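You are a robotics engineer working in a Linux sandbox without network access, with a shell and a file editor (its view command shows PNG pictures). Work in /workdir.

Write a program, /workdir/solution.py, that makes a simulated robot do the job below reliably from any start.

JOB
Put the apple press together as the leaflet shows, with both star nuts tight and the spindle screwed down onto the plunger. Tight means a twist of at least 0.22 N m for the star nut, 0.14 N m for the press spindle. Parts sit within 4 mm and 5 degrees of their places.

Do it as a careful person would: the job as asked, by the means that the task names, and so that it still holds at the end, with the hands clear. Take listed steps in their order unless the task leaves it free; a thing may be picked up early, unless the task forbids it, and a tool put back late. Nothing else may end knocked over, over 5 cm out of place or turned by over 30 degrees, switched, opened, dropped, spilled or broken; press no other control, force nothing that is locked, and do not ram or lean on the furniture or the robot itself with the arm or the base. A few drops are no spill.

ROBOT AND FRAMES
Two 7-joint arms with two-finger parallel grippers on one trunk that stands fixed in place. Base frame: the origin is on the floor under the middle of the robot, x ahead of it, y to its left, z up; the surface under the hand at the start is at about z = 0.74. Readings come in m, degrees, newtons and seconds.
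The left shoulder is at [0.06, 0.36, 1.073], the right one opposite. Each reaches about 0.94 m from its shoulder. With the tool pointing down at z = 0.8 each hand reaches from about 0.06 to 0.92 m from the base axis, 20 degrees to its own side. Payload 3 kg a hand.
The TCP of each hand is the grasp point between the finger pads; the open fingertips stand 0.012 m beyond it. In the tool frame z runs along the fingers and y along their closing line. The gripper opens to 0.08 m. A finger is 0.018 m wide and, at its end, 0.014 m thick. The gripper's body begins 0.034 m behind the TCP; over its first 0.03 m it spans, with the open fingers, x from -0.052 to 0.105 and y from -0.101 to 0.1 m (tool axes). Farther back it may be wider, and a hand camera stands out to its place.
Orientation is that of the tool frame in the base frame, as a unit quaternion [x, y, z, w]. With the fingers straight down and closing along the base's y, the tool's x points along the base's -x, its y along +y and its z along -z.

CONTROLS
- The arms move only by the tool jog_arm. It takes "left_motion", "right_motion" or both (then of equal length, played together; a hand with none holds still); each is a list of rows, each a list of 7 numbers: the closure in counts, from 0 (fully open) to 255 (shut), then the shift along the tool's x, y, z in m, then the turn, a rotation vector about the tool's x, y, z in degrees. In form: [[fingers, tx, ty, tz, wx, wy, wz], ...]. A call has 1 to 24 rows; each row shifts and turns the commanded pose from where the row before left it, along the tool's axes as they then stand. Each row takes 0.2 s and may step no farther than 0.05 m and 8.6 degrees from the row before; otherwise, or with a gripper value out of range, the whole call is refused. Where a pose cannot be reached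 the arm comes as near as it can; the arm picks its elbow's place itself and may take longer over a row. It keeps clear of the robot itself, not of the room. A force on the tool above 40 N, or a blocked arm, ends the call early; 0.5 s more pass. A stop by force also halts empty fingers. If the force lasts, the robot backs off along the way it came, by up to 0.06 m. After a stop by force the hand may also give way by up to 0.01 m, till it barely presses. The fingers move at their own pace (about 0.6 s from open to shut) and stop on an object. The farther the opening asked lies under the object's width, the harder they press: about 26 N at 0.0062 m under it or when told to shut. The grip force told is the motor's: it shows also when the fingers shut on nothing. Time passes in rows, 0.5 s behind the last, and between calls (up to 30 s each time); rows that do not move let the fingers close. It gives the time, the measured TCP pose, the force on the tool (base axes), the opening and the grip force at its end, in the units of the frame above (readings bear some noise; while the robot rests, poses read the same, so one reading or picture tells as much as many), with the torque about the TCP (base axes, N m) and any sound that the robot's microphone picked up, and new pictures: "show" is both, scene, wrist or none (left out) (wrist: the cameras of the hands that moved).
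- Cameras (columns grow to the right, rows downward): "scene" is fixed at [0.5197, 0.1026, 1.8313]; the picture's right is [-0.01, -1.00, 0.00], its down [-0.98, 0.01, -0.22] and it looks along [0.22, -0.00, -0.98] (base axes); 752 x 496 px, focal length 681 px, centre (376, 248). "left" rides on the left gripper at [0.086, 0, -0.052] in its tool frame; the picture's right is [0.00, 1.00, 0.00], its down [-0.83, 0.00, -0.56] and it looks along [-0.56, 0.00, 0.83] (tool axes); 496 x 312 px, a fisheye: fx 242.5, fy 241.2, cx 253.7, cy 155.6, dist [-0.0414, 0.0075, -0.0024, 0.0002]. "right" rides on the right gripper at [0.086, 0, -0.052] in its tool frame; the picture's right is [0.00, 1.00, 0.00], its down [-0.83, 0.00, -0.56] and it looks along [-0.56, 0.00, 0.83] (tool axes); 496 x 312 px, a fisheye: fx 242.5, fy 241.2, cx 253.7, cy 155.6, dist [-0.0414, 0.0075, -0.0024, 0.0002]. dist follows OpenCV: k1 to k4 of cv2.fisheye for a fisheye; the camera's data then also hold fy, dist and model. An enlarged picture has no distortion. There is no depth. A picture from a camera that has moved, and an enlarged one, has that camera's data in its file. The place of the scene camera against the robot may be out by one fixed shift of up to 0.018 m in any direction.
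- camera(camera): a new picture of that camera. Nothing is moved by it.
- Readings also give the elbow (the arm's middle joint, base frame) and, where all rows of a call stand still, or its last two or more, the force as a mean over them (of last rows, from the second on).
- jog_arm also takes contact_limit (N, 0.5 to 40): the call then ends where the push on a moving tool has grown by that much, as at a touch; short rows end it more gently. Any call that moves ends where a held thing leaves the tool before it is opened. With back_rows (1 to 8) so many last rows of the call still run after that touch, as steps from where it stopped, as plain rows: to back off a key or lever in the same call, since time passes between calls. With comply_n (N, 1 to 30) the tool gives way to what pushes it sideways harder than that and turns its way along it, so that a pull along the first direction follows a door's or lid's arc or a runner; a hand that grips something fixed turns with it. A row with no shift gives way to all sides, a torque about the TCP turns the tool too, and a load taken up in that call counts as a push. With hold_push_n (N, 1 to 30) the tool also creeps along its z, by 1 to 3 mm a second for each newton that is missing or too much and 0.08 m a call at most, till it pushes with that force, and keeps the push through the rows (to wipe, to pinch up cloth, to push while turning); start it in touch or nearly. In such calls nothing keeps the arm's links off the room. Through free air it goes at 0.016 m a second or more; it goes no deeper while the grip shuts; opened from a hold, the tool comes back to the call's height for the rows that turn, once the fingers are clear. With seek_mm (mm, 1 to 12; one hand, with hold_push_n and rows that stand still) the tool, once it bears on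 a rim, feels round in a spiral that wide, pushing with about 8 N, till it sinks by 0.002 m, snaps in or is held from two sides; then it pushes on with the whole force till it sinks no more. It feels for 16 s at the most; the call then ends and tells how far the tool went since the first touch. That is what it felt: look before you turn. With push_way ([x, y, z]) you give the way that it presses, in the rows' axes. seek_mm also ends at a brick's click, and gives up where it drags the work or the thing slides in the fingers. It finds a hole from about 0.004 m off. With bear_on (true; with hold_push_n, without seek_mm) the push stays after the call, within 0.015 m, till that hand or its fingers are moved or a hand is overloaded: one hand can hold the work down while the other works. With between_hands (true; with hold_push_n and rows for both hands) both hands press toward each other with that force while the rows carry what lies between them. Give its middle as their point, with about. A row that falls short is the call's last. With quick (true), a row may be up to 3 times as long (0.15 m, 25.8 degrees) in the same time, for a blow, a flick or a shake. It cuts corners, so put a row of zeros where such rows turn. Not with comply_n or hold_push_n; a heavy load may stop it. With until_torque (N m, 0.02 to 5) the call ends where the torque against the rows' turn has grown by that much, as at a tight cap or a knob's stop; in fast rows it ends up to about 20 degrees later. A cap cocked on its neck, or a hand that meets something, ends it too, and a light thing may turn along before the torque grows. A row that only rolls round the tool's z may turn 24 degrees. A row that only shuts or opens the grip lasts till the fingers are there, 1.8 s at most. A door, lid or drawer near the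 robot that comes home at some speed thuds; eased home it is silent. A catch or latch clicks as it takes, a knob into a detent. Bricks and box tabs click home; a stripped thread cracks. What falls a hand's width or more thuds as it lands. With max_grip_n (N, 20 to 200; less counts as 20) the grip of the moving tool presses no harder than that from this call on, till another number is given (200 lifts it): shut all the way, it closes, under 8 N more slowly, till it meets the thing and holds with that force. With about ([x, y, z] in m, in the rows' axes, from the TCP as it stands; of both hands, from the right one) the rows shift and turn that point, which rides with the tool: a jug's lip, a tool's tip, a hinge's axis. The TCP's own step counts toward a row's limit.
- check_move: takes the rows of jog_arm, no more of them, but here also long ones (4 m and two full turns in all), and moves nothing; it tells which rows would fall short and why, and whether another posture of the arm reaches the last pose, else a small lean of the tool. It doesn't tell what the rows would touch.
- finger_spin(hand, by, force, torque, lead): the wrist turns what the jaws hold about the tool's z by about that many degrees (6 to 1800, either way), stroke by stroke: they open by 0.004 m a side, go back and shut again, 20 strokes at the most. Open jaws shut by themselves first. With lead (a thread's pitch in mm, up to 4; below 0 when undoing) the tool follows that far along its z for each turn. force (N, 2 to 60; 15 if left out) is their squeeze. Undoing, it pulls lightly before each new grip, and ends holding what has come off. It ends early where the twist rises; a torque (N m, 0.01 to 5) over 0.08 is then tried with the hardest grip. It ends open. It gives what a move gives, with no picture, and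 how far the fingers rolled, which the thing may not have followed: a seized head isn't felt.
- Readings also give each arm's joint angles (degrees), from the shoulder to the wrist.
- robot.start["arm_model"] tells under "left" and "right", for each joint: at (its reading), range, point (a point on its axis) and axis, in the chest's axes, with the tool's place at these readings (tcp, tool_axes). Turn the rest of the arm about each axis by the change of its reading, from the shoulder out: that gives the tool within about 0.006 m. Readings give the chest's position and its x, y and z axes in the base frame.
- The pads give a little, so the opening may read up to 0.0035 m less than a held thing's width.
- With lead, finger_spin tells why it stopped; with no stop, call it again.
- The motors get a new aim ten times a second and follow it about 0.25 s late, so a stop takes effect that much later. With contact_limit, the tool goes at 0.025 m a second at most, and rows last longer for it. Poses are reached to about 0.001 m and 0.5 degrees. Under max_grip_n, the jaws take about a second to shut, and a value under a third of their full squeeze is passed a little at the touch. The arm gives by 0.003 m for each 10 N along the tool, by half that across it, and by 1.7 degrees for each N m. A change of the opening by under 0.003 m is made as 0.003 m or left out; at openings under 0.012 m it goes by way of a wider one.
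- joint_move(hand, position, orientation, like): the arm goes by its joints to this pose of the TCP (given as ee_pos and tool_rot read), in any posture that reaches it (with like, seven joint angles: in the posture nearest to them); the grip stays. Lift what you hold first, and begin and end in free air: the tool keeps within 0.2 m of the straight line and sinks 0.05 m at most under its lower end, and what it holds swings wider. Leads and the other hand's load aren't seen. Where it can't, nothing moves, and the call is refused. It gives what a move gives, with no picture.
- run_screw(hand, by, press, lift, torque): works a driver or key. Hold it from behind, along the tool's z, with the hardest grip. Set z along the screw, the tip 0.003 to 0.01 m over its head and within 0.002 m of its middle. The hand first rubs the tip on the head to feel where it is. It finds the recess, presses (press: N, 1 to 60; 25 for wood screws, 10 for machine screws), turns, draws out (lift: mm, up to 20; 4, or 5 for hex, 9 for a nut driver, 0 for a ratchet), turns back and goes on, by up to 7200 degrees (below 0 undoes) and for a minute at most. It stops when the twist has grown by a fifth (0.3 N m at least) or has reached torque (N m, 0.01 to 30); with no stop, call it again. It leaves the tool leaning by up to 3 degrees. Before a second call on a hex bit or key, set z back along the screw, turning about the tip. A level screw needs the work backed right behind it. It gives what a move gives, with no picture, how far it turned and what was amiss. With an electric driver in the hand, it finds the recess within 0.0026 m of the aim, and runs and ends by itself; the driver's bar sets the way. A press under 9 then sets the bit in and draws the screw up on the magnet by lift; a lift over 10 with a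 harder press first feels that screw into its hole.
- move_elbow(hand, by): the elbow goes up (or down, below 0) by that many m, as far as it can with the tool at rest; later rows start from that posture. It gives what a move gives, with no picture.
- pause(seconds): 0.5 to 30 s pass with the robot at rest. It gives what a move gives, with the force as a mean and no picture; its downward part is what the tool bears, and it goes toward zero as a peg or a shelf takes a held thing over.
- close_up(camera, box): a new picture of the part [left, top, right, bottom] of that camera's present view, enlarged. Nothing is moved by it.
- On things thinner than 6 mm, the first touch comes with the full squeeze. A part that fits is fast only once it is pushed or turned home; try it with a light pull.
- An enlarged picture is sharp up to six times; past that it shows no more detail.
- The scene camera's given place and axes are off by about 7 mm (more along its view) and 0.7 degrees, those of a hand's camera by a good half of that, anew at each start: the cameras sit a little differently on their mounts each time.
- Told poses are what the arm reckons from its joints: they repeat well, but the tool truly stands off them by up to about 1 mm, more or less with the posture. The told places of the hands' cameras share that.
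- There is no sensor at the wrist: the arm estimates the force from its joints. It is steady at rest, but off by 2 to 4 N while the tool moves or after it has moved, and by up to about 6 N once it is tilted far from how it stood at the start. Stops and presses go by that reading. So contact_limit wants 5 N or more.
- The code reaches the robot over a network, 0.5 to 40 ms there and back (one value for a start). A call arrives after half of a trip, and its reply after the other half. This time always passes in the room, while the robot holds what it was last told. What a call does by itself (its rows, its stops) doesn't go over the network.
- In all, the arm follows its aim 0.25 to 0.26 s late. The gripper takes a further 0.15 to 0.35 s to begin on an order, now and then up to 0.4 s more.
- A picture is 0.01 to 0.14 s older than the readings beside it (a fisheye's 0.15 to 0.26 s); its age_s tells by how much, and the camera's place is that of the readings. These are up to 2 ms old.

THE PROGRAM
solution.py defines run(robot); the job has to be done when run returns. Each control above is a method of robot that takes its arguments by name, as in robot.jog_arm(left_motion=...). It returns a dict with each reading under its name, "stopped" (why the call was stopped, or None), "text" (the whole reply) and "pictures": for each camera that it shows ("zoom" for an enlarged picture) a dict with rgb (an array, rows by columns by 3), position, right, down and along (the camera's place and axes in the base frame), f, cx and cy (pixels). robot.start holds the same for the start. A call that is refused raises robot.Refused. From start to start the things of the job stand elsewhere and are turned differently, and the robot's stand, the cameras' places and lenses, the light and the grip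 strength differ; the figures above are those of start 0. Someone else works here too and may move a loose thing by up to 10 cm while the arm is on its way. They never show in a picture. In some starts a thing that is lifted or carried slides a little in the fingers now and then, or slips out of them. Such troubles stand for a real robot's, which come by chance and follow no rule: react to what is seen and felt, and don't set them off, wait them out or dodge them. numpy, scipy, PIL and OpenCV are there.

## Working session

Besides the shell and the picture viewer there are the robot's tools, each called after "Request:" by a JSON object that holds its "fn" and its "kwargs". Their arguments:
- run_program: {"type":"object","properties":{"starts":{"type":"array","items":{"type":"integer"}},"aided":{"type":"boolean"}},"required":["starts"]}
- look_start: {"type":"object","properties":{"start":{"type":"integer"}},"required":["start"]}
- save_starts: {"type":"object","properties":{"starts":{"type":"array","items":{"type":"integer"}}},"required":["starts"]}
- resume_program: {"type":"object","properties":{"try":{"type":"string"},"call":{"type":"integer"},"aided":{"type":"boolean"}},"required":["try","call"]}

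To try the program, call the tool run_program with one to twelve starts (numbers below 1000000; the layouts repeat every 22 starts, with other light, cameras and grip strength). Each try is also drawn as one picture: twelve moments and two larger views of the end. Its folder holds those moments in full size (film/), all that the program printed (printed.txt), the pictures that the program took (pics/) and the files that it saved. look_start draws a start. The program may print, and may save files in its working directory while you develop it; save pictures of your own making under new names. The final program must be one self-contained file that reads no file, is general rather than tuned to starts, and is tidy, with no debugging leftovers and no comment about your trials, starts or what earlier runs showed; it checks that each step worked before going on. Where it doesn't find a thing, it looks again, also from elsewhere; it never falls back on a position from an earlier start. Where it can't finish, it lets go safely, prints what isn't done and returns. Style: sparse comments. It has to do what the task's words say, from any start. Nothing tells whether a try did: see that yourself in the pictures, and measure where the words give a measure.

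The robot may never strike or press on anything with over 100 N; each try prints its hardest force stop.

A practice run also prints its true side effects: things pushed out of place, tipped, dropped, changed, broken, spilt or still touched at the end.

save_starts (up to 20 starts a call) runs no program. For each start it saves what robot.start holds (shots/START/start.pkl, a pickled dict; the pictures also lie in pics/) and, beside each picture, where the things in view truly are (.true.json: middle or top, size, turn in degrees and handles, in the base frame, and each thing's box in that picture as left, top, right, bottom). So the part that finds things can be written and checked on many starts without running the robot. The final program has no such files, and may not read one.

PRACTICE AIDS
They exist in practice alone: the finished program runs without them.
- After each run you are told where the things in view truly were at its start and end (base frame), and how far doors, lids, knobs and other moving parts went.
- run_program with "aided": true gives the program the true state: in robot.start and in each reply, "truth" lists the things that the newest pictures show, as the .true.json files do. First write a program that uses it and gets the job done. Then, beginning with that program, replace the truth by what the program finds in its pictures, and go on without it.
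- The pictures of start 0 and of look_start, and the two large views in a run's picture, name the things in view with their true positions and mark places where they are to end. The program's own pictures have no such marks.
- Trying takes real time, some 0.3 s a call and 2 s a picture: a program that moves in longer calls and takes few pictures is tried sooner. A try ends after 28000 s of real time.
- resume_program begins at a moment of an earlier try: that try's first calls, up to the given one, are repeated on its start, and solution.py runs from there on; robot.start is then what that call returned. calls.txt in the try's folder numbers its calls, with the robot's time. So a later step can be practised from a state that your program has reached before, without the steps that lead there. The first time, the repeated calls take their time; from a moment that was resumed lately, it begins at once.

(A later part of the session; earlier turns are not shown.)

```bash
cd /workdir && grep -v -E "survey|refresh|recover" runs/024_start2/dev.txt | cut -c1-230 | tail -n +13 | head -90
```

```text
  53 choose juice dish left grasp0 cost 0.09 pick(601.0,336.2,763.1) lean20@-0 camdir90 place(692.9,109.8,779.5) lean20@-0 camdir90  [3s c67 v15]
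  54 spot_check juice dish (675.6,336.6,739.6) lean0.1 | true-est 2.4,0.4,0.4 tilt 0 off 2.0 q0.73 [1s c71 v16]
  56 spot_check juice dish (676.7,336.6,738.8) lean0.1 | true-est 1.3,0.4,1.2 tilt 0 off 1.4 q0.67 [1s c75 v17]
  59 measure juice dish (675.2,337.1,769.3) lean1.3 | true-est 1.1,0.8,1.7 tilt 1 slid 1.9 shifts 0.0,0.0,0.0 q0.63 [0s c80 v18]
  59 pick w 4.6 q0.73,0.67,0.63 [7s c80 v18]
  66 watch right(776.9,17.2,953.8) lean12@94 camdir-87  [3s c86 v18]
  68 measure juice dish (769.7,110.9,793.6) lean0.3 | true-est 1.2,0.1,1.4 tilt 0 slid 1.3 shifts 0.4,0.3,0.7 -0.8,0.1,-0.5 q0.69 [0s c90 v20]
  73 lower at 1.1,0.4,-0.1 stopped True F [1.5, 0.9, -0.7]  [2s c98 v20]
  76 inspect juice dish (770.8,109.6,756.5) lean0.1 | true-est 1.2,0.4,0.5 tilt 0 off 1.5,-0.2,0.0 q0.71 [0s c103 v22]
  81 choose cage left grasp0 cost 0.00 pick(753.6,476.5,801.5) lean0@-141 camdir150 place(727.1,84.5,822.5) lean0@-116 camdir120  [0s c115 v26]
  84 spot_check cage (779.1,519.7,739.0) lean0.2 | true-est -0.2,1.2,1.0 tilt 0 off 0.5 q0.73 [1s c119 v27]
  86 spot_check cage (778.4,519.5,739.4) lean0.2 | true-est 0.5,1.5,0.6 tilt 0 off 0.8 q0.74 [1s c123 v28]
  90 measure cage (776.7,521.8,768.2) lean0.2 | true-est -0.5,1.2,1.8 tilt 0 slid 3.1 shifts 0.0,0.0,0.0 q0.77 [0s c128 v29]
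  90 pick w 8.5 q0.73,0.74,0.77 [8s c128 v29]
  99 watch right(780.9,-20.2,950.6) lean28@94 camdir-87  [3s c134 v29]
 101 measure cage (769.8,112.1,794.8) lean0.4 | true-est 1.9,-1.1,1.2 tilt 0 slid 3.2 shifts -1.1,1.5,0.6 -0.8,-0.6,-0.1 q0.62 [0s c138 v31]
 109 lower at 0.6,0.3,0.2 stopped False F [-2.2, 0.5, 5.0]  [4s c148 v31]
 113 inspect cage (771.1,109.8,760.5) lean0.1 | true-est 1.9,-0.9,0.5 tilt 0 off 0.3,0.2,0.0 q0.70 [0s c153 v33]
 119 choose plunger left grasp0 cost 0.49 pick(840.9,361.7,829.5) lean0@-7 camdir135 place(771.1,109.9,855.5) lean0@-116 camdir115  [1s c167 v37]
 122 spot_check plunger (840.8,360.4,739.1) lean0.2 | true-est 0.3,1.4,2.4 tilt 0 off 1.2 q0.80 [1s c171 v38]
 124 spot_check plunger (840.9,360.3,739.7) lean0.2 | true-est 0.3,1.6,1.8 tilt 0 off 0.7 q0.75 [1s c175 v39]
 126 measure plunger (840.5,359.5,769.2) lean0.6 | true-est -0.2,1.0,2.3 tilt 0 slid 0.8 shifts 0.0,0.0,0.0 q0.67 [0s c179 v40]
 126 pick w 33.6 q0.80,0.75,0.67 [7s c179 v40]
 133 watch right(681.1,-15.0,1011.2) lean42@54 camdir-127  [3s c185 v40]
 136 measure plunger (769.8,111.1,875.8) lean0.4 | true-est 0.9,-1.0,0.7 tilt 1 slid 2.8 shifts -1.0,1.6,1.0 -2.1,-0.5,-0.6 q0.64 [0s c189 v42]
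 136 !! insert: the plunger sits too far askew in the hand q [0.64] call 189 view 42
 136 measure plunger (769.8,111.0,875.6) lean0.4 | true-est 0.8,-0.8,0.9 tilt 1 slid 0.3 shifts -1.0,1.6,1.0 q0.67 [0s c190 v43]
 145 lower at 0.0,-0.7,0.7 stopped True F [1.2, -0.4, 0.2]  [3s c197 v43]
 146 set_aside (757.8,339.3,889.3) lean0@-112 camdir135 q0.67 [10s c199 v43]
 151 choose plunger left grasp0 cost 0.45 pick(757.7,340.3,830.4) lean0@-113 camdir135 place(771.1,109.9,855.5) lean0@-116 camdir115  [1s c213 v47]
 153 spot_check plunger (757.8,338.8,739.8) lean0.2 | true-est 0.2,1.0,1.7 tilt 0 off 1.4 q0.81 [1s c217 v48]
 155 spot_check plunger (758.0,338.9,739.6) lean0.2 | true-est 0.1,0.9,1.9 tilt 0 off 0.3 q0.75 [1s c221 v49]
 157 measure plunger (757.5,339.0,769.2) lean0.2 | true-est -0.4,0.9,2.3 tilt 0 slid 0.7 shifts 0.0,0.0,0.0 q0.71 [0s c225 v50]
 157 pick w 33.6 q0.81,0.75,0.71 [6s c225 v50]
 158    call 227 jog_arm ['heard: thud', 'stopped in row 8 (left hand): the held thing left the tool; the commanded pose is now the measured one']
 158 !! travel: the plunger slipped out of the left hand q [] call 227 view 50
 162 find plunger (756.7,327.6,739.9) lean0.1 | true-est -0.6,-0.6,1.6 tilt 0 sure True askew False ref 0.63 q0.68,0.17,0.17,0.17,0.12,0.14 [1s c234 v54]
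 163 choose plunger left grasp0 cost 0.45 pick(756.6,327.7,829.9) lean0@-53 camdir135 place(771.1,109.9,855.5) lean0@-116 camdir115  [1s c236 v54]
 165 spot_check plunger (756.6,326.2,739.7) lean0.2 | true-est -0.5,0.6,1.8 tilt 0 off 1.3 q0.79 [1s c240 v55]
 166 spot_check plunger (756.3,326.3,739.8) lean0.2 | true-est -0.2,0.5,1.7 tilt 0 off 0.4 q0.74 [1s c244 v56]
 168 measure plunger (756.0,326.8,769.4) lean0.2 | true-est -0.1,1.0,2.1 tilt 0 slid 0.5 shifts 0.0,0.0,0.0 q0.73 [0s c248 v57]
 168 pick w 33.6 q0.79,0.74,0.73 [5s c248 v57]
 173 watch right(678.5,-13.2,1011.8) lean42@54 camdir-127  [2s c254 v57]
 175 measure plunger (769.8,112.4,874.6) lean0.2 | true-est 1.2,-0.2,0.9 tilt 0 slid 2.6 shifts -1.0,1.5,0.9 -2.1,-0.5,-0.8 q0.64 [0s c258 v59]
 175 !! insert: the plunger sits too far askew in the hand q [0.64] call 258 view 59
 176 measure plunger (769.9,112.2,874.5) lean0.1 | true-est 1.1,-0.1,1.0 tilt 0 slid 0.2 shifts -1.0,1.5,0.9 q0.67 [0s c259 v60]
 180    call 261 jog_arm ['stops so far: 1, the hardest at 40 N', 'stopped in row 24 (left hand): the force on the tool passed its limit at 40 N (the readings are from after the stop); the commanded pose is now the measured one']
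 180 !! travel: the left hand was stopped on its way q [] call 261 view 60
 182 let_go (759.1,339.9,923.8) lean0@131 camdir135  [2s c264 v60]
 187 find plunger (758.3,341.6,739.8) lean0.1 | true-est -0.2,-0.6,1.7 tilt 0 sure True askew False ref 0.63 q0.66,0.66,0.16,0.13,0.24,0.14 [1s c274 v64]
 188 choose plunger left grasp0 cost 0.45 pick(758.2,341.6,829.8) lean0@-53 camdir134 place(771.1,109.9,855.5) lean0@-116 camdir115  [1s c276 v64]
 189 spot_check plunger (758.0,340.3,739.5) lean0.2 | true-est 0.1,0.6,2.0 tilt 0 off 1.2 q0.81 [1s c280 v65]
 191 spot_check plunger (757.8,340.3,739.8) lean0.2 | true-est 0.3,0.5,1.7 tilt 0 off 0.3 q0.76 [1s c284 v66]
 193 measure plunger (758.4,340.3,769.6) lean0.2 | true-est -0.4,1.5,1.9 tilt 0 slid 0.6 shifts 0.0,0.0,0.0 q0.73 [0s c288 v67]
 193 pick w 33.6 q0.81,0.76,0.73 [5s c288 v67]
 198 watch right(679.1,-12.2,1011.4) lean42@55 camdir-127  [2s c294 v67]
 200 measure plunger (769.9,112.0,874.9) lean0.5 | true-est 1.7,-0.2,0.6 tilt 0 slid 2.4 shifts -1.0,1.4,0.8 -2.2,-0.4,-0.5 q0.64 [0s c298 v69]
 200 !! insert: the plunger sits too far askew in the hand q [0.64] call 298 view 69
 201 measure plunger (770.0,111.8,874.7) lean0.5 | true-est 1.7,-0.1,0.8 tilt 0 slid 0.2 shifts -1.0,1.4,0.8 q0.67 [0s c299 v70]
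 208 lower at 0.9,0.4,1.1 stopped True F [2.0, 1.0, 0.4]  [3s c306 v70]
 210 set_aside (759.2,340.2,890.0) lean0@139 camdir135 q0.67 [9s c308 v70]
 216 choose plunger left grasp0 cost 0.45 pick(758.2,341.6,830.6) lean0@-107 camdir134 place(771.1,109.9,855.5) lean0@-116 camdir115  [1s c324 v74]
 217 spot_check plunger (758.6,340.2,739.7) lean0.2 | true-est 0.5,0.5,1.8 tilt 0 off 1.4 q0.81 [1s c328 v75]
 219 spot_check plunger (758.8,340.2,740.0) lean0.3 | true-est 0.3,0.6,1.5 tilt 0 off 0.4 q0.77 [1s c332 v76]
 222 measure plunger (758.9,340.0,769.7) lean0.1 | true-est 0.1,0.8,1.8 tilt 0 slid 0.3 shifts 0.0,0.0,0.0 q0.74 [0s c336 v77]
 222 pick w 33.6 q0.81,0.77,0.74 [6s c336 v77]
 227 watch right(679.8,-12.3,1010.6) lean42@54 camdir-127  [2s c342 v77]
 229 measure plunger (769.8,112.2,874.9) lean0.4 | true-est 1.1,-0.5,0.6 tilt 0 slid 2.3 shifts -0.8,1.6,1.1 -2.2,-0.4,-0.8 q0.63 [0s c346 v79]
 229 !! insert: the plunger sits too far askew in the hand q [0.63] call 346 view 79
 230 measure plunger (769.7,112.0,874.7) lean0.3 | true-est 1.2,-0.3,0.8 tilt 0 slid 0.3 shifts -0.8,1.6,1.1 q0.65 [0s c347 v80]
 237 lower at -0.2,0.9,0.7 stopped True F [0.1, 0.0, 0.0]  [3s c354 v80]
 238 set_aside (757.2,341.3,888.8) lean0@-94 camdir135 q0.65 [9s c356 v80]
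 243 choose plunger left grasp0 cost 0.45 pick(757.6,341.7,830.3) lean0@-83 camdir135 place(771.1,109.9,855.5) lean0@-116 camdir115  [1s c368 v84]
 245 spot_check plunger (757.7,340.5,739.7) lean0.2 | true-est 0.4,1.3,1.8 tilt 0 off 1.2 q0.81 [1s c372 v85]
 247 spot_check plunger (757.8,340.4,739.8) lean0.2 | true-est 0.3,1.4,1.7 tilt 0 off 0.2 q0.77 [1s c376 v86]
 249 measure plunger (758.0,340.8,769.6) lean0.3 | true-est 0.1,0.9,1.9 tilt 0 slid 0.3 shifts 0.0,0.0,0.0 q0.73 [0s c380 v87]
 249 pick w 33.6 q0.81,0.77,0.73 [6s c380 v87]
 255 watch right(680.0,-13.5,1011.8) lean42@53 camdir-127  [2s c388 v87]
 257 measure plunger (770.0,111.6,874.9) lean0.0 | true-est 1.9,-0.6,0.6 tilt 0 slid 2.8 shifts -1.1,1.6,1.1 -2.2,-0.6,-0.6 q0.64 [0s c392 v89]
 257 !! insert: the plunger sits too far askew in the hand q [0.64] call 392 view 89
 257 measure plunger (770.1,111.5,874.8) lean0.1 | true-est 1.9,-0.4,0.7 tilt 0 slid 0.2 shifts -1.1,1.6,1.1 q0.66 [0s c393 v90]
 266 lower at -0.3,0.4,30.1 stopped True F [0.9, 1.3, -0.6]  [1s c402 v90]
 267 set_aside (757.0,340.7,919.1) lean0@-67 camdir135 q0.66 [10s c404 v90]
 274 find plunger (757.2,341.7,739.9) lean0.1 | true-est -0.2,0.3,1.6 tilt 0 sure True askew False ref 0.63 q0.66,0.67,0.18,0.14,0.25,0.17 [1s c414 v94]
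 275 choose plunger left grasp0 cost 0.45 pick(757.1,341.7,829.9) lean0@-65 camdir135 place(771.1,109.9,855.5) lean0@-116 camdir115  [1s c416 v94]
 277 spot_check plunger (756.8,340.8,739.6) lean0.2 | true-est 0.3,1.1,1.9 tilt 0 off 0.9 q0.80 [1s c420 v95]
 279 spot_check plunger (756.7,340.7,739.6) lean0.2 | true-est 0.4,1.1,1.9 tilt 0 off 0.2 q0.74 [1s c424 v96]
 281 measure plunger (756.1,340.6,769.7) lean0.2 | true-est -0.3,1.4,1.8 tilt 0 slid 0.5 shifts 0.0,0.0,0.0 q0.71 [0s c428 v97]
 281 pick w 33.6 q0.80,0.74,0.71 [6s c428 v97]
 283    call 430 jog_arm ['heard: thud', 'stops so far: 1, the hardest at 40 N', 'stopped in row 8 (left hand): the held thing left the tool; the commanded pose is now the measured one']
```

```bash
cd /workdir && grep -v -E "survey|refresh|recover" runs/024_start0/dev.txt | cut -c1-230 | tail -n +13 | head -150
```

```text
  52 choose juice dish left grasp0 cost 0.09 pick(591.2,341.1,763.4) lean20@-0 camdir90 place(693.4,109.3,779.9) lean20@-0 camdir90  [3s c67 v15]
  54 spot_check juice dish (667.6,341.2,739.8) lean0.1 | true-est 0.4,0.8,0.2 tilt 0 off 0.7 q0.73 [1s c71 v16]
  55 spot_check juice dish (668.5,341.3,739.5) lean0.1 | true-est -0.5,0.7,0.5 tilt 0 off 1.0 q0.70 [1s c75 v17]
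  58 measure juice dish (666.3,338.3,770.9) lean0.3 | true-est -0.3,-2.3,0.1 tilt 1 slid 4.8 shifts 0.0,0.0,0.0 q0.61 [0s c79 v18]
  58 pick w 3.3 q0.73,0.70,0.61 [6s c79 v18]
  64 watch right(775.6,16.2,954.9) lean12@93 camdir-87  [2s c85 v18]
  66 measure juice dish (768.8,106.7,791.4) lean0.5 | true-est 0.3,0.4,0.6 tilt 1 slid 3.0 shifts -0.2,0.3,-0.0 -0.3,-0.2,0.1 q0.69 [0s c89 v20]
  69 lower at -0.7,0.6,0.1 stopped True F [-0.6, 0.2, -2.3]  [2s c93 v20]
  71 inspect juice dish (769.4,109.3,756.9) lean0.1 | true-est 0.6,0.7,0.1 tilt 0 off -0.5,0.2,0.0 q0.71 [0s c98 v22]
  77 choose cage left grasp0 cost 0.00 pick(788.5,441.0,801.7) lean0@-132 camdir135 place(725.7,84.2,822.9) lean0@-112 camdir120  [0s c110 v26]
  79 spot_check cage (824.3,477.7,739.4) lean0.2 | true-est -1.4,1.2,0.6 tilt 0 off 1.1 q0.77 [1s c114 v27]
  81 spot_check cage (824.0,477.8,739.6) lean0.2 | true-est -1.1,1.1,0.4 tilt 0 off 0.3 q0.73 [1s c118 v28]
  84 measure cage (823.9,476.8,769.3) lean0.7 | true-est -1.3,0.8,0.7 tilt 1 slid 0.5 shifts 0.0,0.0,0.0 q0.74 [0s c122 v29]
  84 pick w 10.4 q0.77,0.73,0.74 [7s c122 v29]
  94 watch right(779.1,-44.8,919.2) lean42@93 camdir-86  [4s c128 v29]
  96 measure cage (767.0,110.2,795.4) lean0.8 | true-est -0.1,0.3,-0.4 tilt 0 slid 1.6 shifts -0.5,0.6,0.2 -0.2,-1.0,0.5 q0.67 [0s c132 v31]
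 101 lower at -0.9,0.5,0.8 stopped False F [-0.8, 0.1, 5.1]  [2s c140 v31]
 104 inspect cage (768.5,109.5,760.9) lean0.1 | true-est -0.6,0.4,0.1 tilt 0 off -0.9,0.2,0.0 q0.72 [0s c145 v33]
 111 choose plunger left grasp0 cost 0.45 pick(826.0,346.2,829.0) lean0@-32 camdir135 place(768.6,109.6,855.9) lean0@-112 camdir120  [1s c159 v37]
 113 spot_check plunger (825.6,346.4,740.0) lean0.2 | true-est -1.5,1.4,1.5 tilt 0 off 1.2 q0.82 [1s c163 v38]
 115 spot_check plunger (825.3,346.3,740.0) lean0.3 | true-est -1.2,1.4,1.5 tilt 0 off 0.3 q0.81 [1s c167 v39]
 117 measure plunger (825.4,346.6,769.2) lean0.4 | true-est -1.3,1.0,2.3 tilt 0 slid 0.6 shifts 0.0,0.0,0.0 q0.77 [0s c171 v40]
 117 pick w 33.7 q0.82,0.81,0.77 [7s c171 v40]
 124 watch right(677.6,-13.6,1010.7) lean42@53 camdir-126  [2s c177 v40]
 125 measure plunger (767.3,111.6,874.0) lean0.1 | true-est -0.4,0.5,0.5 tilt 1 slid 1.7 shifts -0.4,0.7,1.5 -0.7,-1.0,-0.3 q0.64 [0s c181 v42]
 134 lower at -0.9,1.3,1.1 stopped True F [-0.3, 0.3, -0.7]  [5s c191 v42]
 137 inspect plunger (767.2,110.2,765.9) lean0.1 | true-est -0.2,0.7,1.6 tilt 0 off -1.4,0.7,0.0 q0.65 [0s c196 v44]
 144 choose spacer tube right grasp2 cost 0.42 pick(871.0,-211.2,890.0) lean68@6 camdir-174 place(769.7,6.7,862.0) lean68@30 camdir-150  [2s c210 v48]
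 147 spot_check spacer tube (876.1,-209.6,785.6) lean0.8 | true-est -2.2,-0.3,-1.1 tilt 0 off 4.2 q0.77 [1s c214 v49]
 149 spot_check spacer tube (874.7,-209.6,785.5) lean0.3 | true-est -1.5,-0.3,-1.0 tilt 0 off 0.7 q0.83 [1s c218 v50]
 153 measure spacer tube (874.4,-210.4,834.8) lean0.3 | true-est -0.3,-0.2,-0.3 tilt 0 slid 1.1 shifts 0.0,0.0,0.0 q0.83 [0s c222 v51]
 153 pick w 19.2 q0.77,0.83,0.83 [8s c222 v51]
 158 watch left(719.6,125.3,1134.2) lean28@-66 camdir114  [3s c227 v51]
 160 measure spacer tube (771.0,4.8,951.9) lean0.7 | true-est 0.2,0.4,0.6 tilt 1 slid 1.0 shifts -0.1,-0.6,-0.1 -0.7,0.9,-0.4 q0.72 [0s c232 v54]
 172 lower at 0.7,-0.6,0.6 stopped False F [-0.9, 0.9, -0.6]  [8s c242 v54]
 175 inspect spacer tube (768.9,7.2,757.0) lean0.1 | true-est 0.1,-0.3,-0.5 tilt 0 off -0.8,0.6,0.0 q0.62 [0s c248 v57]
 177 !! travel: the right hand fell short of its goal q [] call 253 view 57
 181    check_move: right hand would fall short: row 13 (row 13: joint 5 at its end (1 is at the shoulder); short by 0.023 m and 5.0 degrees; no clear posture reaches the last pose from here; it does with the tool turned
 181 choose spacer tube right grasp4 cost 0.33 pick(898.8,-152.1,897.8) lean62@21 camdir-159 place(647.3,19.2,853.0) lean62@30 camdir-150 RELAY  [2s c265 v61]
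 183 spot_check spacer tube (900.8,-150.8,785.0) lean0.3 | true-est -0.4,-0.1,-0.5 tilt 0 off 1.9 q0.70 [1s c269 v62]
 185 spot_check spacer tube (900.9,-150.4,785.1) lean0.2 | true-est -0.7,-0.5,-0.6 tilt 0 off 0.5 q0.77 [1s c273 v63]
 188 measure spacer tube (901.0,-150.9,834.4) lean0.4 | true-est -0.6,-0.3,-24.9 tilt 0 slid 0.7 shifts 0.0,0.0,0.0 q0.51,0.47,0.41,0.34,0.40,0.47 [1s c277 v64]
 188 pick w 20.4 q0.77,0.51,0.47,0.41,0.34,0.40,0.47 [6s c277 v64]
 189    call 279 jog_arm ['stopped in row 8 (right hand): the held thing left the tool; the commanded pose is now the measured one']
 189 !! travel: the spacer tube slipped out of the right hand q [] call 279 view 64
 192 find spacer tube (898.4,-152.1,785.2) lean0.4 | true-est 1.1,1.1,-0.7 tilt 0 sure True askew False ref 0.57 q0.60,0.10,0.08 [0s c286 v68]
 194    check_move: right hand would fall short: row 13 (row 13: joint 5 at its end (1 is at the shoulder); short by 0.023 m and 5.0 degrees; no clear posture reaches the last pose from here; it does with the tool turned
 194 choose spacer tube right grasp4 cost 0.34 pick(897.5,-152.2,898.2) lean62@21 camdir-158 place(647.3,19.2,853.0) lean62@30 camdir-150 RELAY  [2s c290 v68]
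 196 spot_check spacer tube (900.6,-150.6,785.3) lean0.5 | true-est -1.1,-0.2,-0.8 tilt 0 off 2.6 q0.73 [1s c294 v69]
 198 spot_check spacer tube (900.2,-150.5,785.3) lean0.2 | true-est -1.0,-0.5,-0.8 tilt 0 off 0.3 q0.75 [1s c298 v70]
 201 measure spacer tube (906.1,-149.0,840.7) lean0.2 | true-est -6.0,-2.2,-6.2 tilt 0 slid 8.6 shifts 0.0,0.0,0.0 q0.53,0.61,0.48,0.51,0.53,0.40 [1s c302 v71]
 201 pick w 20.4 q0.75,0.53,0.61,0.48,0.51,0.53,0.40 [6s c302 v71]
 206 lower at -0.9,0.1,-0.1 stopped True F [-1.3, 0.9, -1.6]  [3s c308 v71]
 211    check_move: left hand would fall short: row 13 (row 13: joint 5 at its end (1 is at the shoulder); short by 0.029 m and 5.0 degrees; no clear posture reaches the last pose from here; it does with the tool turned 
 211 choose spacer tube left grasp4 cost 0.61 pick(646.4,17.2,858.8) lean62@-30 camdir149 place(770.3,211.7,869.7) lean62@-15 camdir165  [1s c320 v75]
 215 spot_check spacer tube (646.9,19.5,745.8) lean0.0 | true-est 0.0,0.5,-6.3 tilt 0 off 2.0 q0.58 [1s c328 v76]
 217 spot_check spacer tube (647.5,19.2,745.8) lean0.2 | true-est -0.7,0.9,-6.3 tilt 0 off 0.8 q0.52 [1s c332 v77]
 220 measure spacer tube (648.3,20.7,777.3) lean0.7 | true-est -0.5,0.4,-7.8 tilt 0 slid 2.6 shifts 0.0,0.0,0.0 q0.60 [0s c336 v78]
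 220 pick w 19.2 q0.58,0.52,0.60 [8s c336 v78]
 226 watch right(741.9,61.4,1100.2) lean42@78 camdir-101  [3s c341 v78]
 228 measure spacer tube (769.1,211.6,948.1) lean0.8 | true-est -1.1,0.6,-4.6 tilt 1 slid 3.6 shifts -0.2,-0.2,0.0 0.0,-0.5,-0.9 q0.57 [0s c346 v81]
 239 lower at -0.1,0.7,4.6 stopped True F [-0.4, -0.5, -1.1]  [7s c357 v81]
 246 measure spacer tube (769.9,212.8,945.1) lean0.3 | true-est -1.1,-0.0,1.4 tilt 0 slid 5.2 shifts -0.2,0.2,0.3 0.1,-0.9,-0.5 q0.76 [0s c363 v84]
 258 lower at -0.4,0.8,-0.6 stopped True F [0.5, 0.2, -0.1]  [10s c373 v84]
 261 inspect spacer tube (769.7,211.5,756.7) lean0.1 | true-est 0.3,0.4,-0.2 tilt 0 off -0.5,-0.0,0.0 q0.74 [0s c379 v87]
 267 choose cross beam left grasp0 cost 0.09 pick(616.1,-180.0,753.8) lean0@28 camdir78 place(770.0,109.3,904.4) lean0@-112 camdir90  [0s c391 v91]
 271 spot_check cross beam (616.7,-179.9,739.1) lean0.1 | true-est -0.6,0.9,1.0 tilt 0 off 0.6 q0.88 [1s c398 v92]
 273 spot_check cross beam (616.9,-180.8,739.1) lean0.2 | true-est -0.9,1.8,1.0 tilt 0 off 0.9 q0.83 [1s c402 v93]
 277 measure cross beam (616.9,-180.4,768.8) lean0.4 | true-est -0.8,1.4,1.4 tilt 0 slid 0.7 shifts 0.0,0.0,0.0 q0.83 [0s c406 v94]
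 277 pick w 35.9 q0.88,0.83,0.83 [10s c406 v94]
 280    call 408 jog_arm ['heard: thud', 'stopped in row 8 (left hand): the held thing left the tool; the commanded pose is now the measured one']
 280 !! travel: the cross beam slipped out of the left hand q [] call 408 view 94
 289 find cross beam (619.3,-181.5,739.9) lean0.0 | true-est -0.3,0.5,0.3 tilt 0 sure True askew False ref 0.84 q0.83,0.83,0.83,0.83,0.40,0.27 [4s c418 v98]
 291 choose cross beam left grasp0 cost 0.12 pick(619.3,-181.5,754.4) lean0@33 camdir78 place(770.0,109.3,904.4) lean0@-112 camdir90  [1s c420 v98]
 295 spot_check cross beam (619.7,-181.3,739.4) lean0.0 | true-est -0.7,0.3,0.7 tilt 0 off 0.6 q0.89 [1s c427 v99]
 297 spot_check cross beam (619.9,-181.9,739.3) lean0.0 | true-est -0.8,0.9,0.9 tilt 0 off 0.6 q0.85 [1s c431 v100]
 301 measure cross beam (619.7,-182.1,769.6) lean0.2 | true-est -0.7,1.1,0.6 tilt 0 slid 0.3 shifts 0.0,0.0,0.0 q0.85 [0s c435 v101]
 301 pick w 35.9 q0.89,0.85,0.85 [10s c435 v101]
 314 watch right(584.8,-13.1,1065.1) lean42@33 camdir-147  [6s c441 v101]
 318 measure cross beam (770.6,110.6,951.4) lean0.0 | true-est -1.6,-0.6,0.8 tilt 0 slid 1.5 shifts 0.5,1.0,-0.2 -0.1,-0.1,-0.5 q0.88 [0s c447 v105]
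 333 lower at 0.6,-0.3,-0.8 stopped True F [-0.9, 0.0, -2.5]  [10s c456 v105]
 338 inspect cross beam (769.8,108.9,889.9) lean0.1 | true-est -0.8,0.0,0.3 tilt 0 off -0.2,-0.3,0.0 q0.79 [0s c463 v109]
 345 choose star nut right grasp2 cost 0.22 pick(736.9,-126.2,756.4) lean15@25 camdir-155 place(769.8,6.8,937.0) lean15@30 camdir-150  [1s c475 v113]
 347 spot_check star nut (736.4,-125.5,739.9) lean0.0 | true-est 0.6,0.5,0.3 tilt 0 off 1.0 q0.63 [1s c479 v114]
 348 spot_check star nut (736.9,-125.5,739.1) lean0.0 | true-est 0.1,0.5,1.1 tilt 0 off 0.9 q0.52 [1s c483 v115]
 351 measure star nut (737.8,-125.3,768.6) lean0.4 | true-est -0.7,0.3,0.6 tilt 0 slid 0.8 shifts 0.0,0.0,0.0 q0.54,0.54,0.23,0.28,0.58,0.18 [0s c487 v116]
 351 pick w 35.5 q0.52,0.54,0.54,0.23,0.28,0.58,0.18 [7s c487 v116]
 353    call 489 jog_arm ['stopped in row 6 (right hand): the held thing left the tool; the commanded pose is now the measured one']
 353 !! travel: the star nut slipped out of the right hand q [] call 489 view 116
 357 find star nut (782.5,-186.6,740.1) lean0.0 | true-est 2.5,1.6,0.2 tilt 180 sure True askew False ref 0.58 q0.65,0.47,0.65,0.40,0.42,0.73 [1s c496 v120]
 358 choose star nut right grasp2 cost 0.22 pick(705.4,-225.4,756.4) lean15@19 camdir-161 place(769.8,6.8,937.0) lean15@30 camdir-150  [1s c498 v120]
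 359 spot_check star nut (704.9,-224.8,739.6) lean0.0 | true-est 1.1,0.8,0.6 tilt 0 off 1.1 q0.60 [1s c502 v121]
 361 spot_check star nut (704.7,-224.8,739.3) lean0.0 | true-est 1.2,0.8,0.9 tilt 0 off 0.4 q0.57 [1s c506 v122]
 364 measure star nut (705.3,-224.4,769.0) lean0.1 | true-est 0.8,0.4,1.3 tilt 0 slid 0.7 shifts 0.0,0.0,0.0 q0.59 [0s c510 v123]
 364 pick w 34.8 q0.60,0.57,0.59 [6s c510 v123]
 371 watch left(758.9,197.1,1111.1) lean28@-87 camdir94  [4s c515 v123]
 373 measure star nut (770.3,7.1,952.3) lean0.4 | true-est -0.3,-0.1,0.9 tilt 0 slid 0.4 shifts -0.6,-0.0,0.5 -0.4,0.1,-0.9 q0.57 [0s c519 v125]
 379 lower at 0.1,0.1,-0.8 stopped False F [-0.8, 2.1, 4.6]  [3s c528 v125]
 382 inspect star nut (769.8,6.9,921.0) lean0.1 | true-est 0.1,0.1,0.3 tilt 0 off 0.1,0.1,0.0 q0.53 [0s c533 v127]
 385 spot_check star nut (770.6,7.1,921.1) lean0.1 | true-est -0.6,-0.1,0.1 tilt 0 off 0.8 q0.67 [1s c539 v128]
 386 spot_check star nut (770.7,7.4,920.5) lean0.1 | true-est -0.7,-0.4,0.7 tilt 0 off 0.7 q0.66 [1s c543 v129]
 412    call 544 finger_spin ['fingers rolled: 720.0']
 413 follow_thread star nut (769.7,6.8,917.5) lean0.0 | true-est 0.3,0.2,0.7 tilt 0 tool 770.0,6.6,931.9 shift -0.4,-0.2,-0.1 q0.60,0.60,0.60 [1s c546 v130]
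 441    call 548 finger_spin ['fingers rolled: 720.0']
 443 follow_thread star nut (769.7,6.8,914.3) lean0.0 | true-est 0.3,0.2,0.9 tilt 0 tool 769.8,7.2,929.4 shift -0.6,-0.0,-0.1 q0.60,0.60,0.61 [1s c550 v131]
 475    call 552 finger_spin ['fingers rolled: 720.0']
 477 follow_thread star nut (769.7,6.8,911.4) lean0.0 | true-est 0.3,0.2,0.8 tilt 0 tool 768.8,7.3,926.1 shift -0.4,-0.3,-0.1 q0.61,0.60,0.60 [1s c554 v132]
 486    call 556 finger_spin ['fingers rolled: 31.0', 'stopped: the twist at the wrist rose to the torque asked for']
 487 follow_thread star nut (769.7,6.8,911.3) lean0.0 | true-est 0.3,0.2,1.0 tilt 0 tool 770.1,6.3,925.6 shift -0.3,-0.0,-0.1 q0.60,0.59,0.59 [1s c558 v133]
 490 wrench True turned 0.6 Mz -0.09 w 34.8 ff 25.8  [3s c562 v133]
 496 choose star nut right grasp7 cost 1.60 pick(782.5,-186.6,757.1) lean40@4 camdir4 place(770.3,211.8,937.7) lean40@30 camdir30  [1s c575 v137]
 499 spot_check star nut (785.2,-185.2,740.3) lean0.0 | true-est -0.2,0.2,-0.1 tilt 180 off 3.0 q0.39 [1s c580 v138]
 501 spot_check star nut (786.7,-185.0,740.6) lean0.0 | true-est -1.7,-0.0,-0.3 tilt 180 off 1.6 q0.46 [1s c584 v139]
 504 measure star nut (785.5,-185.3,769.0) lean1.3 | true-est -0.7,-0.7,1.3 tilt 180 slid 1.4 shifts 0.0,0.0,0.0 q0.38,0.35,0.42,0.39,0.37,0.42 [0s c589 v140]
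 504 pick w 34.4 q0.46,0.38,0.35,0.42,0.39,0.37,0.42 [8s c589 v140]
 513 watch left(741.0,299.3,1108.0) lean12@-73 camdir108  [3s c595 v140]
 516 measure star nut (769.2,210.6,949.7) lean2.4 | true-est -0.6,0.1,1.6 tilt 179 slid 1.0 shifts 0.3,-0.2,0.3 -0.3,0.1,-0.3 q0.50,0.50,0.50,0.45,0.37,0.43 [1s c599 v142]
 521 lower at -0.8,-0.4,2.1 stopped True F [-1.4, -0.2, -0.7]  [2s c603 v142]
 524 measure star nut (769.5,211.7,950.9) lean0.6 | true-est -0.6,-0.8,2.3 tilt 177 slid 0.6 shifts 0.2,-0.2,0.3 -0.3,0.1,-0.4 q0.49,0.49,0.48,0.44,0.38,0.41 [1s c607 v144]
 531 lower at -0.2,-0.3,1.8 stopped True F [-1.3, 0.7, 0.9]  [2s c615 v144]
 534 measure star nut (769.2,210.7,951.3) lean0.4 | true-est -0.1,-0.7,2.9 tilt 176 slid 0.3 shifts 0.1,-0.4,-0.3 -0.2,0.3,-0.1 q0.48,0.48,0.45,0.44,0.41,0.39 [1s c619 v146]
 541 lower at -0.2,-0.4,1.6 stopped True F [-0.6, 0.1, 0.0]  [3s c627 v146]
 543 !! inspect: the star nut does not sit right q [0.33] call 632 view 148
 550 choose star nut left grasp1 cost 0.00 pick(768.1,212.3,937.6) lean1@-47 camdir118 place(770.3,211.8,935.2) lean0@-112 camdir120  [0s c647 v152]
 552 spot_check star nut (769.9,214.2,923.3) lean0.7 | true-est 1.2,-2.3,0.9 tilt 180 off 2.6 q0.46 [1s c651 v153]
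 554 spot_check star nut (770.8,213.4,922.7) lean0.7 | true-est 0.3,-1.5,1.5 tilt 180 off 1.3 q0.34 [1s c655 v154]
 558 measure star nut (771.8,212.1,951.2) lean4.0 | true-est -0.4,-0.7,3.1 tilt 180 slid 2.0 shifts 0.0,0.0,0.0 q0.34,0.35,0.25,0.34,0.23,0.20 [1s c660 v155]
 558 pick w 34.8 q0.34,0.34,0.35,0.25,0.34,0.23,0.20 [8s c660 v155]
 563 watch right(690.4,79.8,1043.3) lean42@59 camdir-121  [4s c665 v155]
 567 measure star nut (769.7,210.7,950.7) lean0.4 | true-est 0.3,-0.7,3.5 tilt 176 slid 0.9 shifts -0.3,-0.1,0.6 -0.0,-0.4,-1.4 q0.36,0.23,0.32,0.38,0.37,0.20 [1s c669 v157]
 572 lower at 0.7,-0.4,0.4 stopped True F [-0.1, -0.7, 0.5]  [3s c673 v157]
 575 inspect star nut (771.3,211.4,920.7) lean0.1 | true-est -1.3,0.5,3.5 tilt 180 off 1.0,-0.4,0.0 q0.41 [0s c678 v159]
 577 spot_check star nut (770.9,211.5,921.0) lean0.1 | true-est -0.9,0.5,3.2 tilt 180 off 0.5 q0.47 [1s c684 v160]
 579 spot_check star nut (770.8,211.7,920.8) lean0.1 | true-est -0.8,0.3,3.5 tilt 180 off 0.3 q0.39 [1s c688 v161]
 611    call 689 finger_spin ['fingers rolled: 720.0']
 612 follow_thread star nut (770.3,211.8,919.7) lean0.0 | true-est -1.3,0.2,4.6 tilt 180 tool 769.7,210.9,936.6 shift 0.0,0.0,-0.1 q0.31,0.36,0.35 [1s c691 v162]
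 641    call 693 finger_spin ['fingers rolled: 720.0']
 642 follow_thread star nut (770.3,211.8,919.4) lean0.0 | true-est -0.3,2.2,4.9 tilt 180 tool 769.8,212.7,934.1 shift -0.2,-0.0,-0.2 q0.31,0.31,0.30 [1s c695 v163]
 670    call 697 finger_spin ['fingers rolled: 720.0']
 671 follow_thread star nut (770.3,211.8,916.9) lean0.0 | true-est -2.3,3.2,7.3 tilt 180 tool 769.1,212.8,932.8 shift -0.2,-0.0,-0.2 q0.23,0.27,0.23 [1s c699 v164]
 685    call 701 finger_spin ['heard: thud', 'fingers rolled: 160.0', 'stopped: the grip shut on nothing']
 687 !! follow_thread: the star nut has come off q [0.1, 0.17, 0.18] call 703 view 165
 910 find star nut (708.4,105.6,799.3) lean112.7 | true-est 126.4,104.1,-20.1 tilt 90 sure True askew True ref 0.58 q0.35,0.46,0.57,0.51,0.49,0.48,0.44 [218s c714 v169]
 911 !! choose: no way to bring the star nut to its place q [] call 714 view 169
 919 !! choose: no way to bring the star nut to its place q [] call 718 view 173
 922 !! choose: no way to bring the star nut to its place q [] call 722 view 177
 924 !! choose: no way to bring the star nut to its place q [] call 726 view 181
 927 !! choose: no way to bring the star nut to its place q [] call 730 view 185
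 930 !! choose: no way to bring the star nut to its place q [] call 734 view 189
 931 END undone ['star nut tight', 'spindle screwed down'] calls 738 views 190 robot time 1289.2
```

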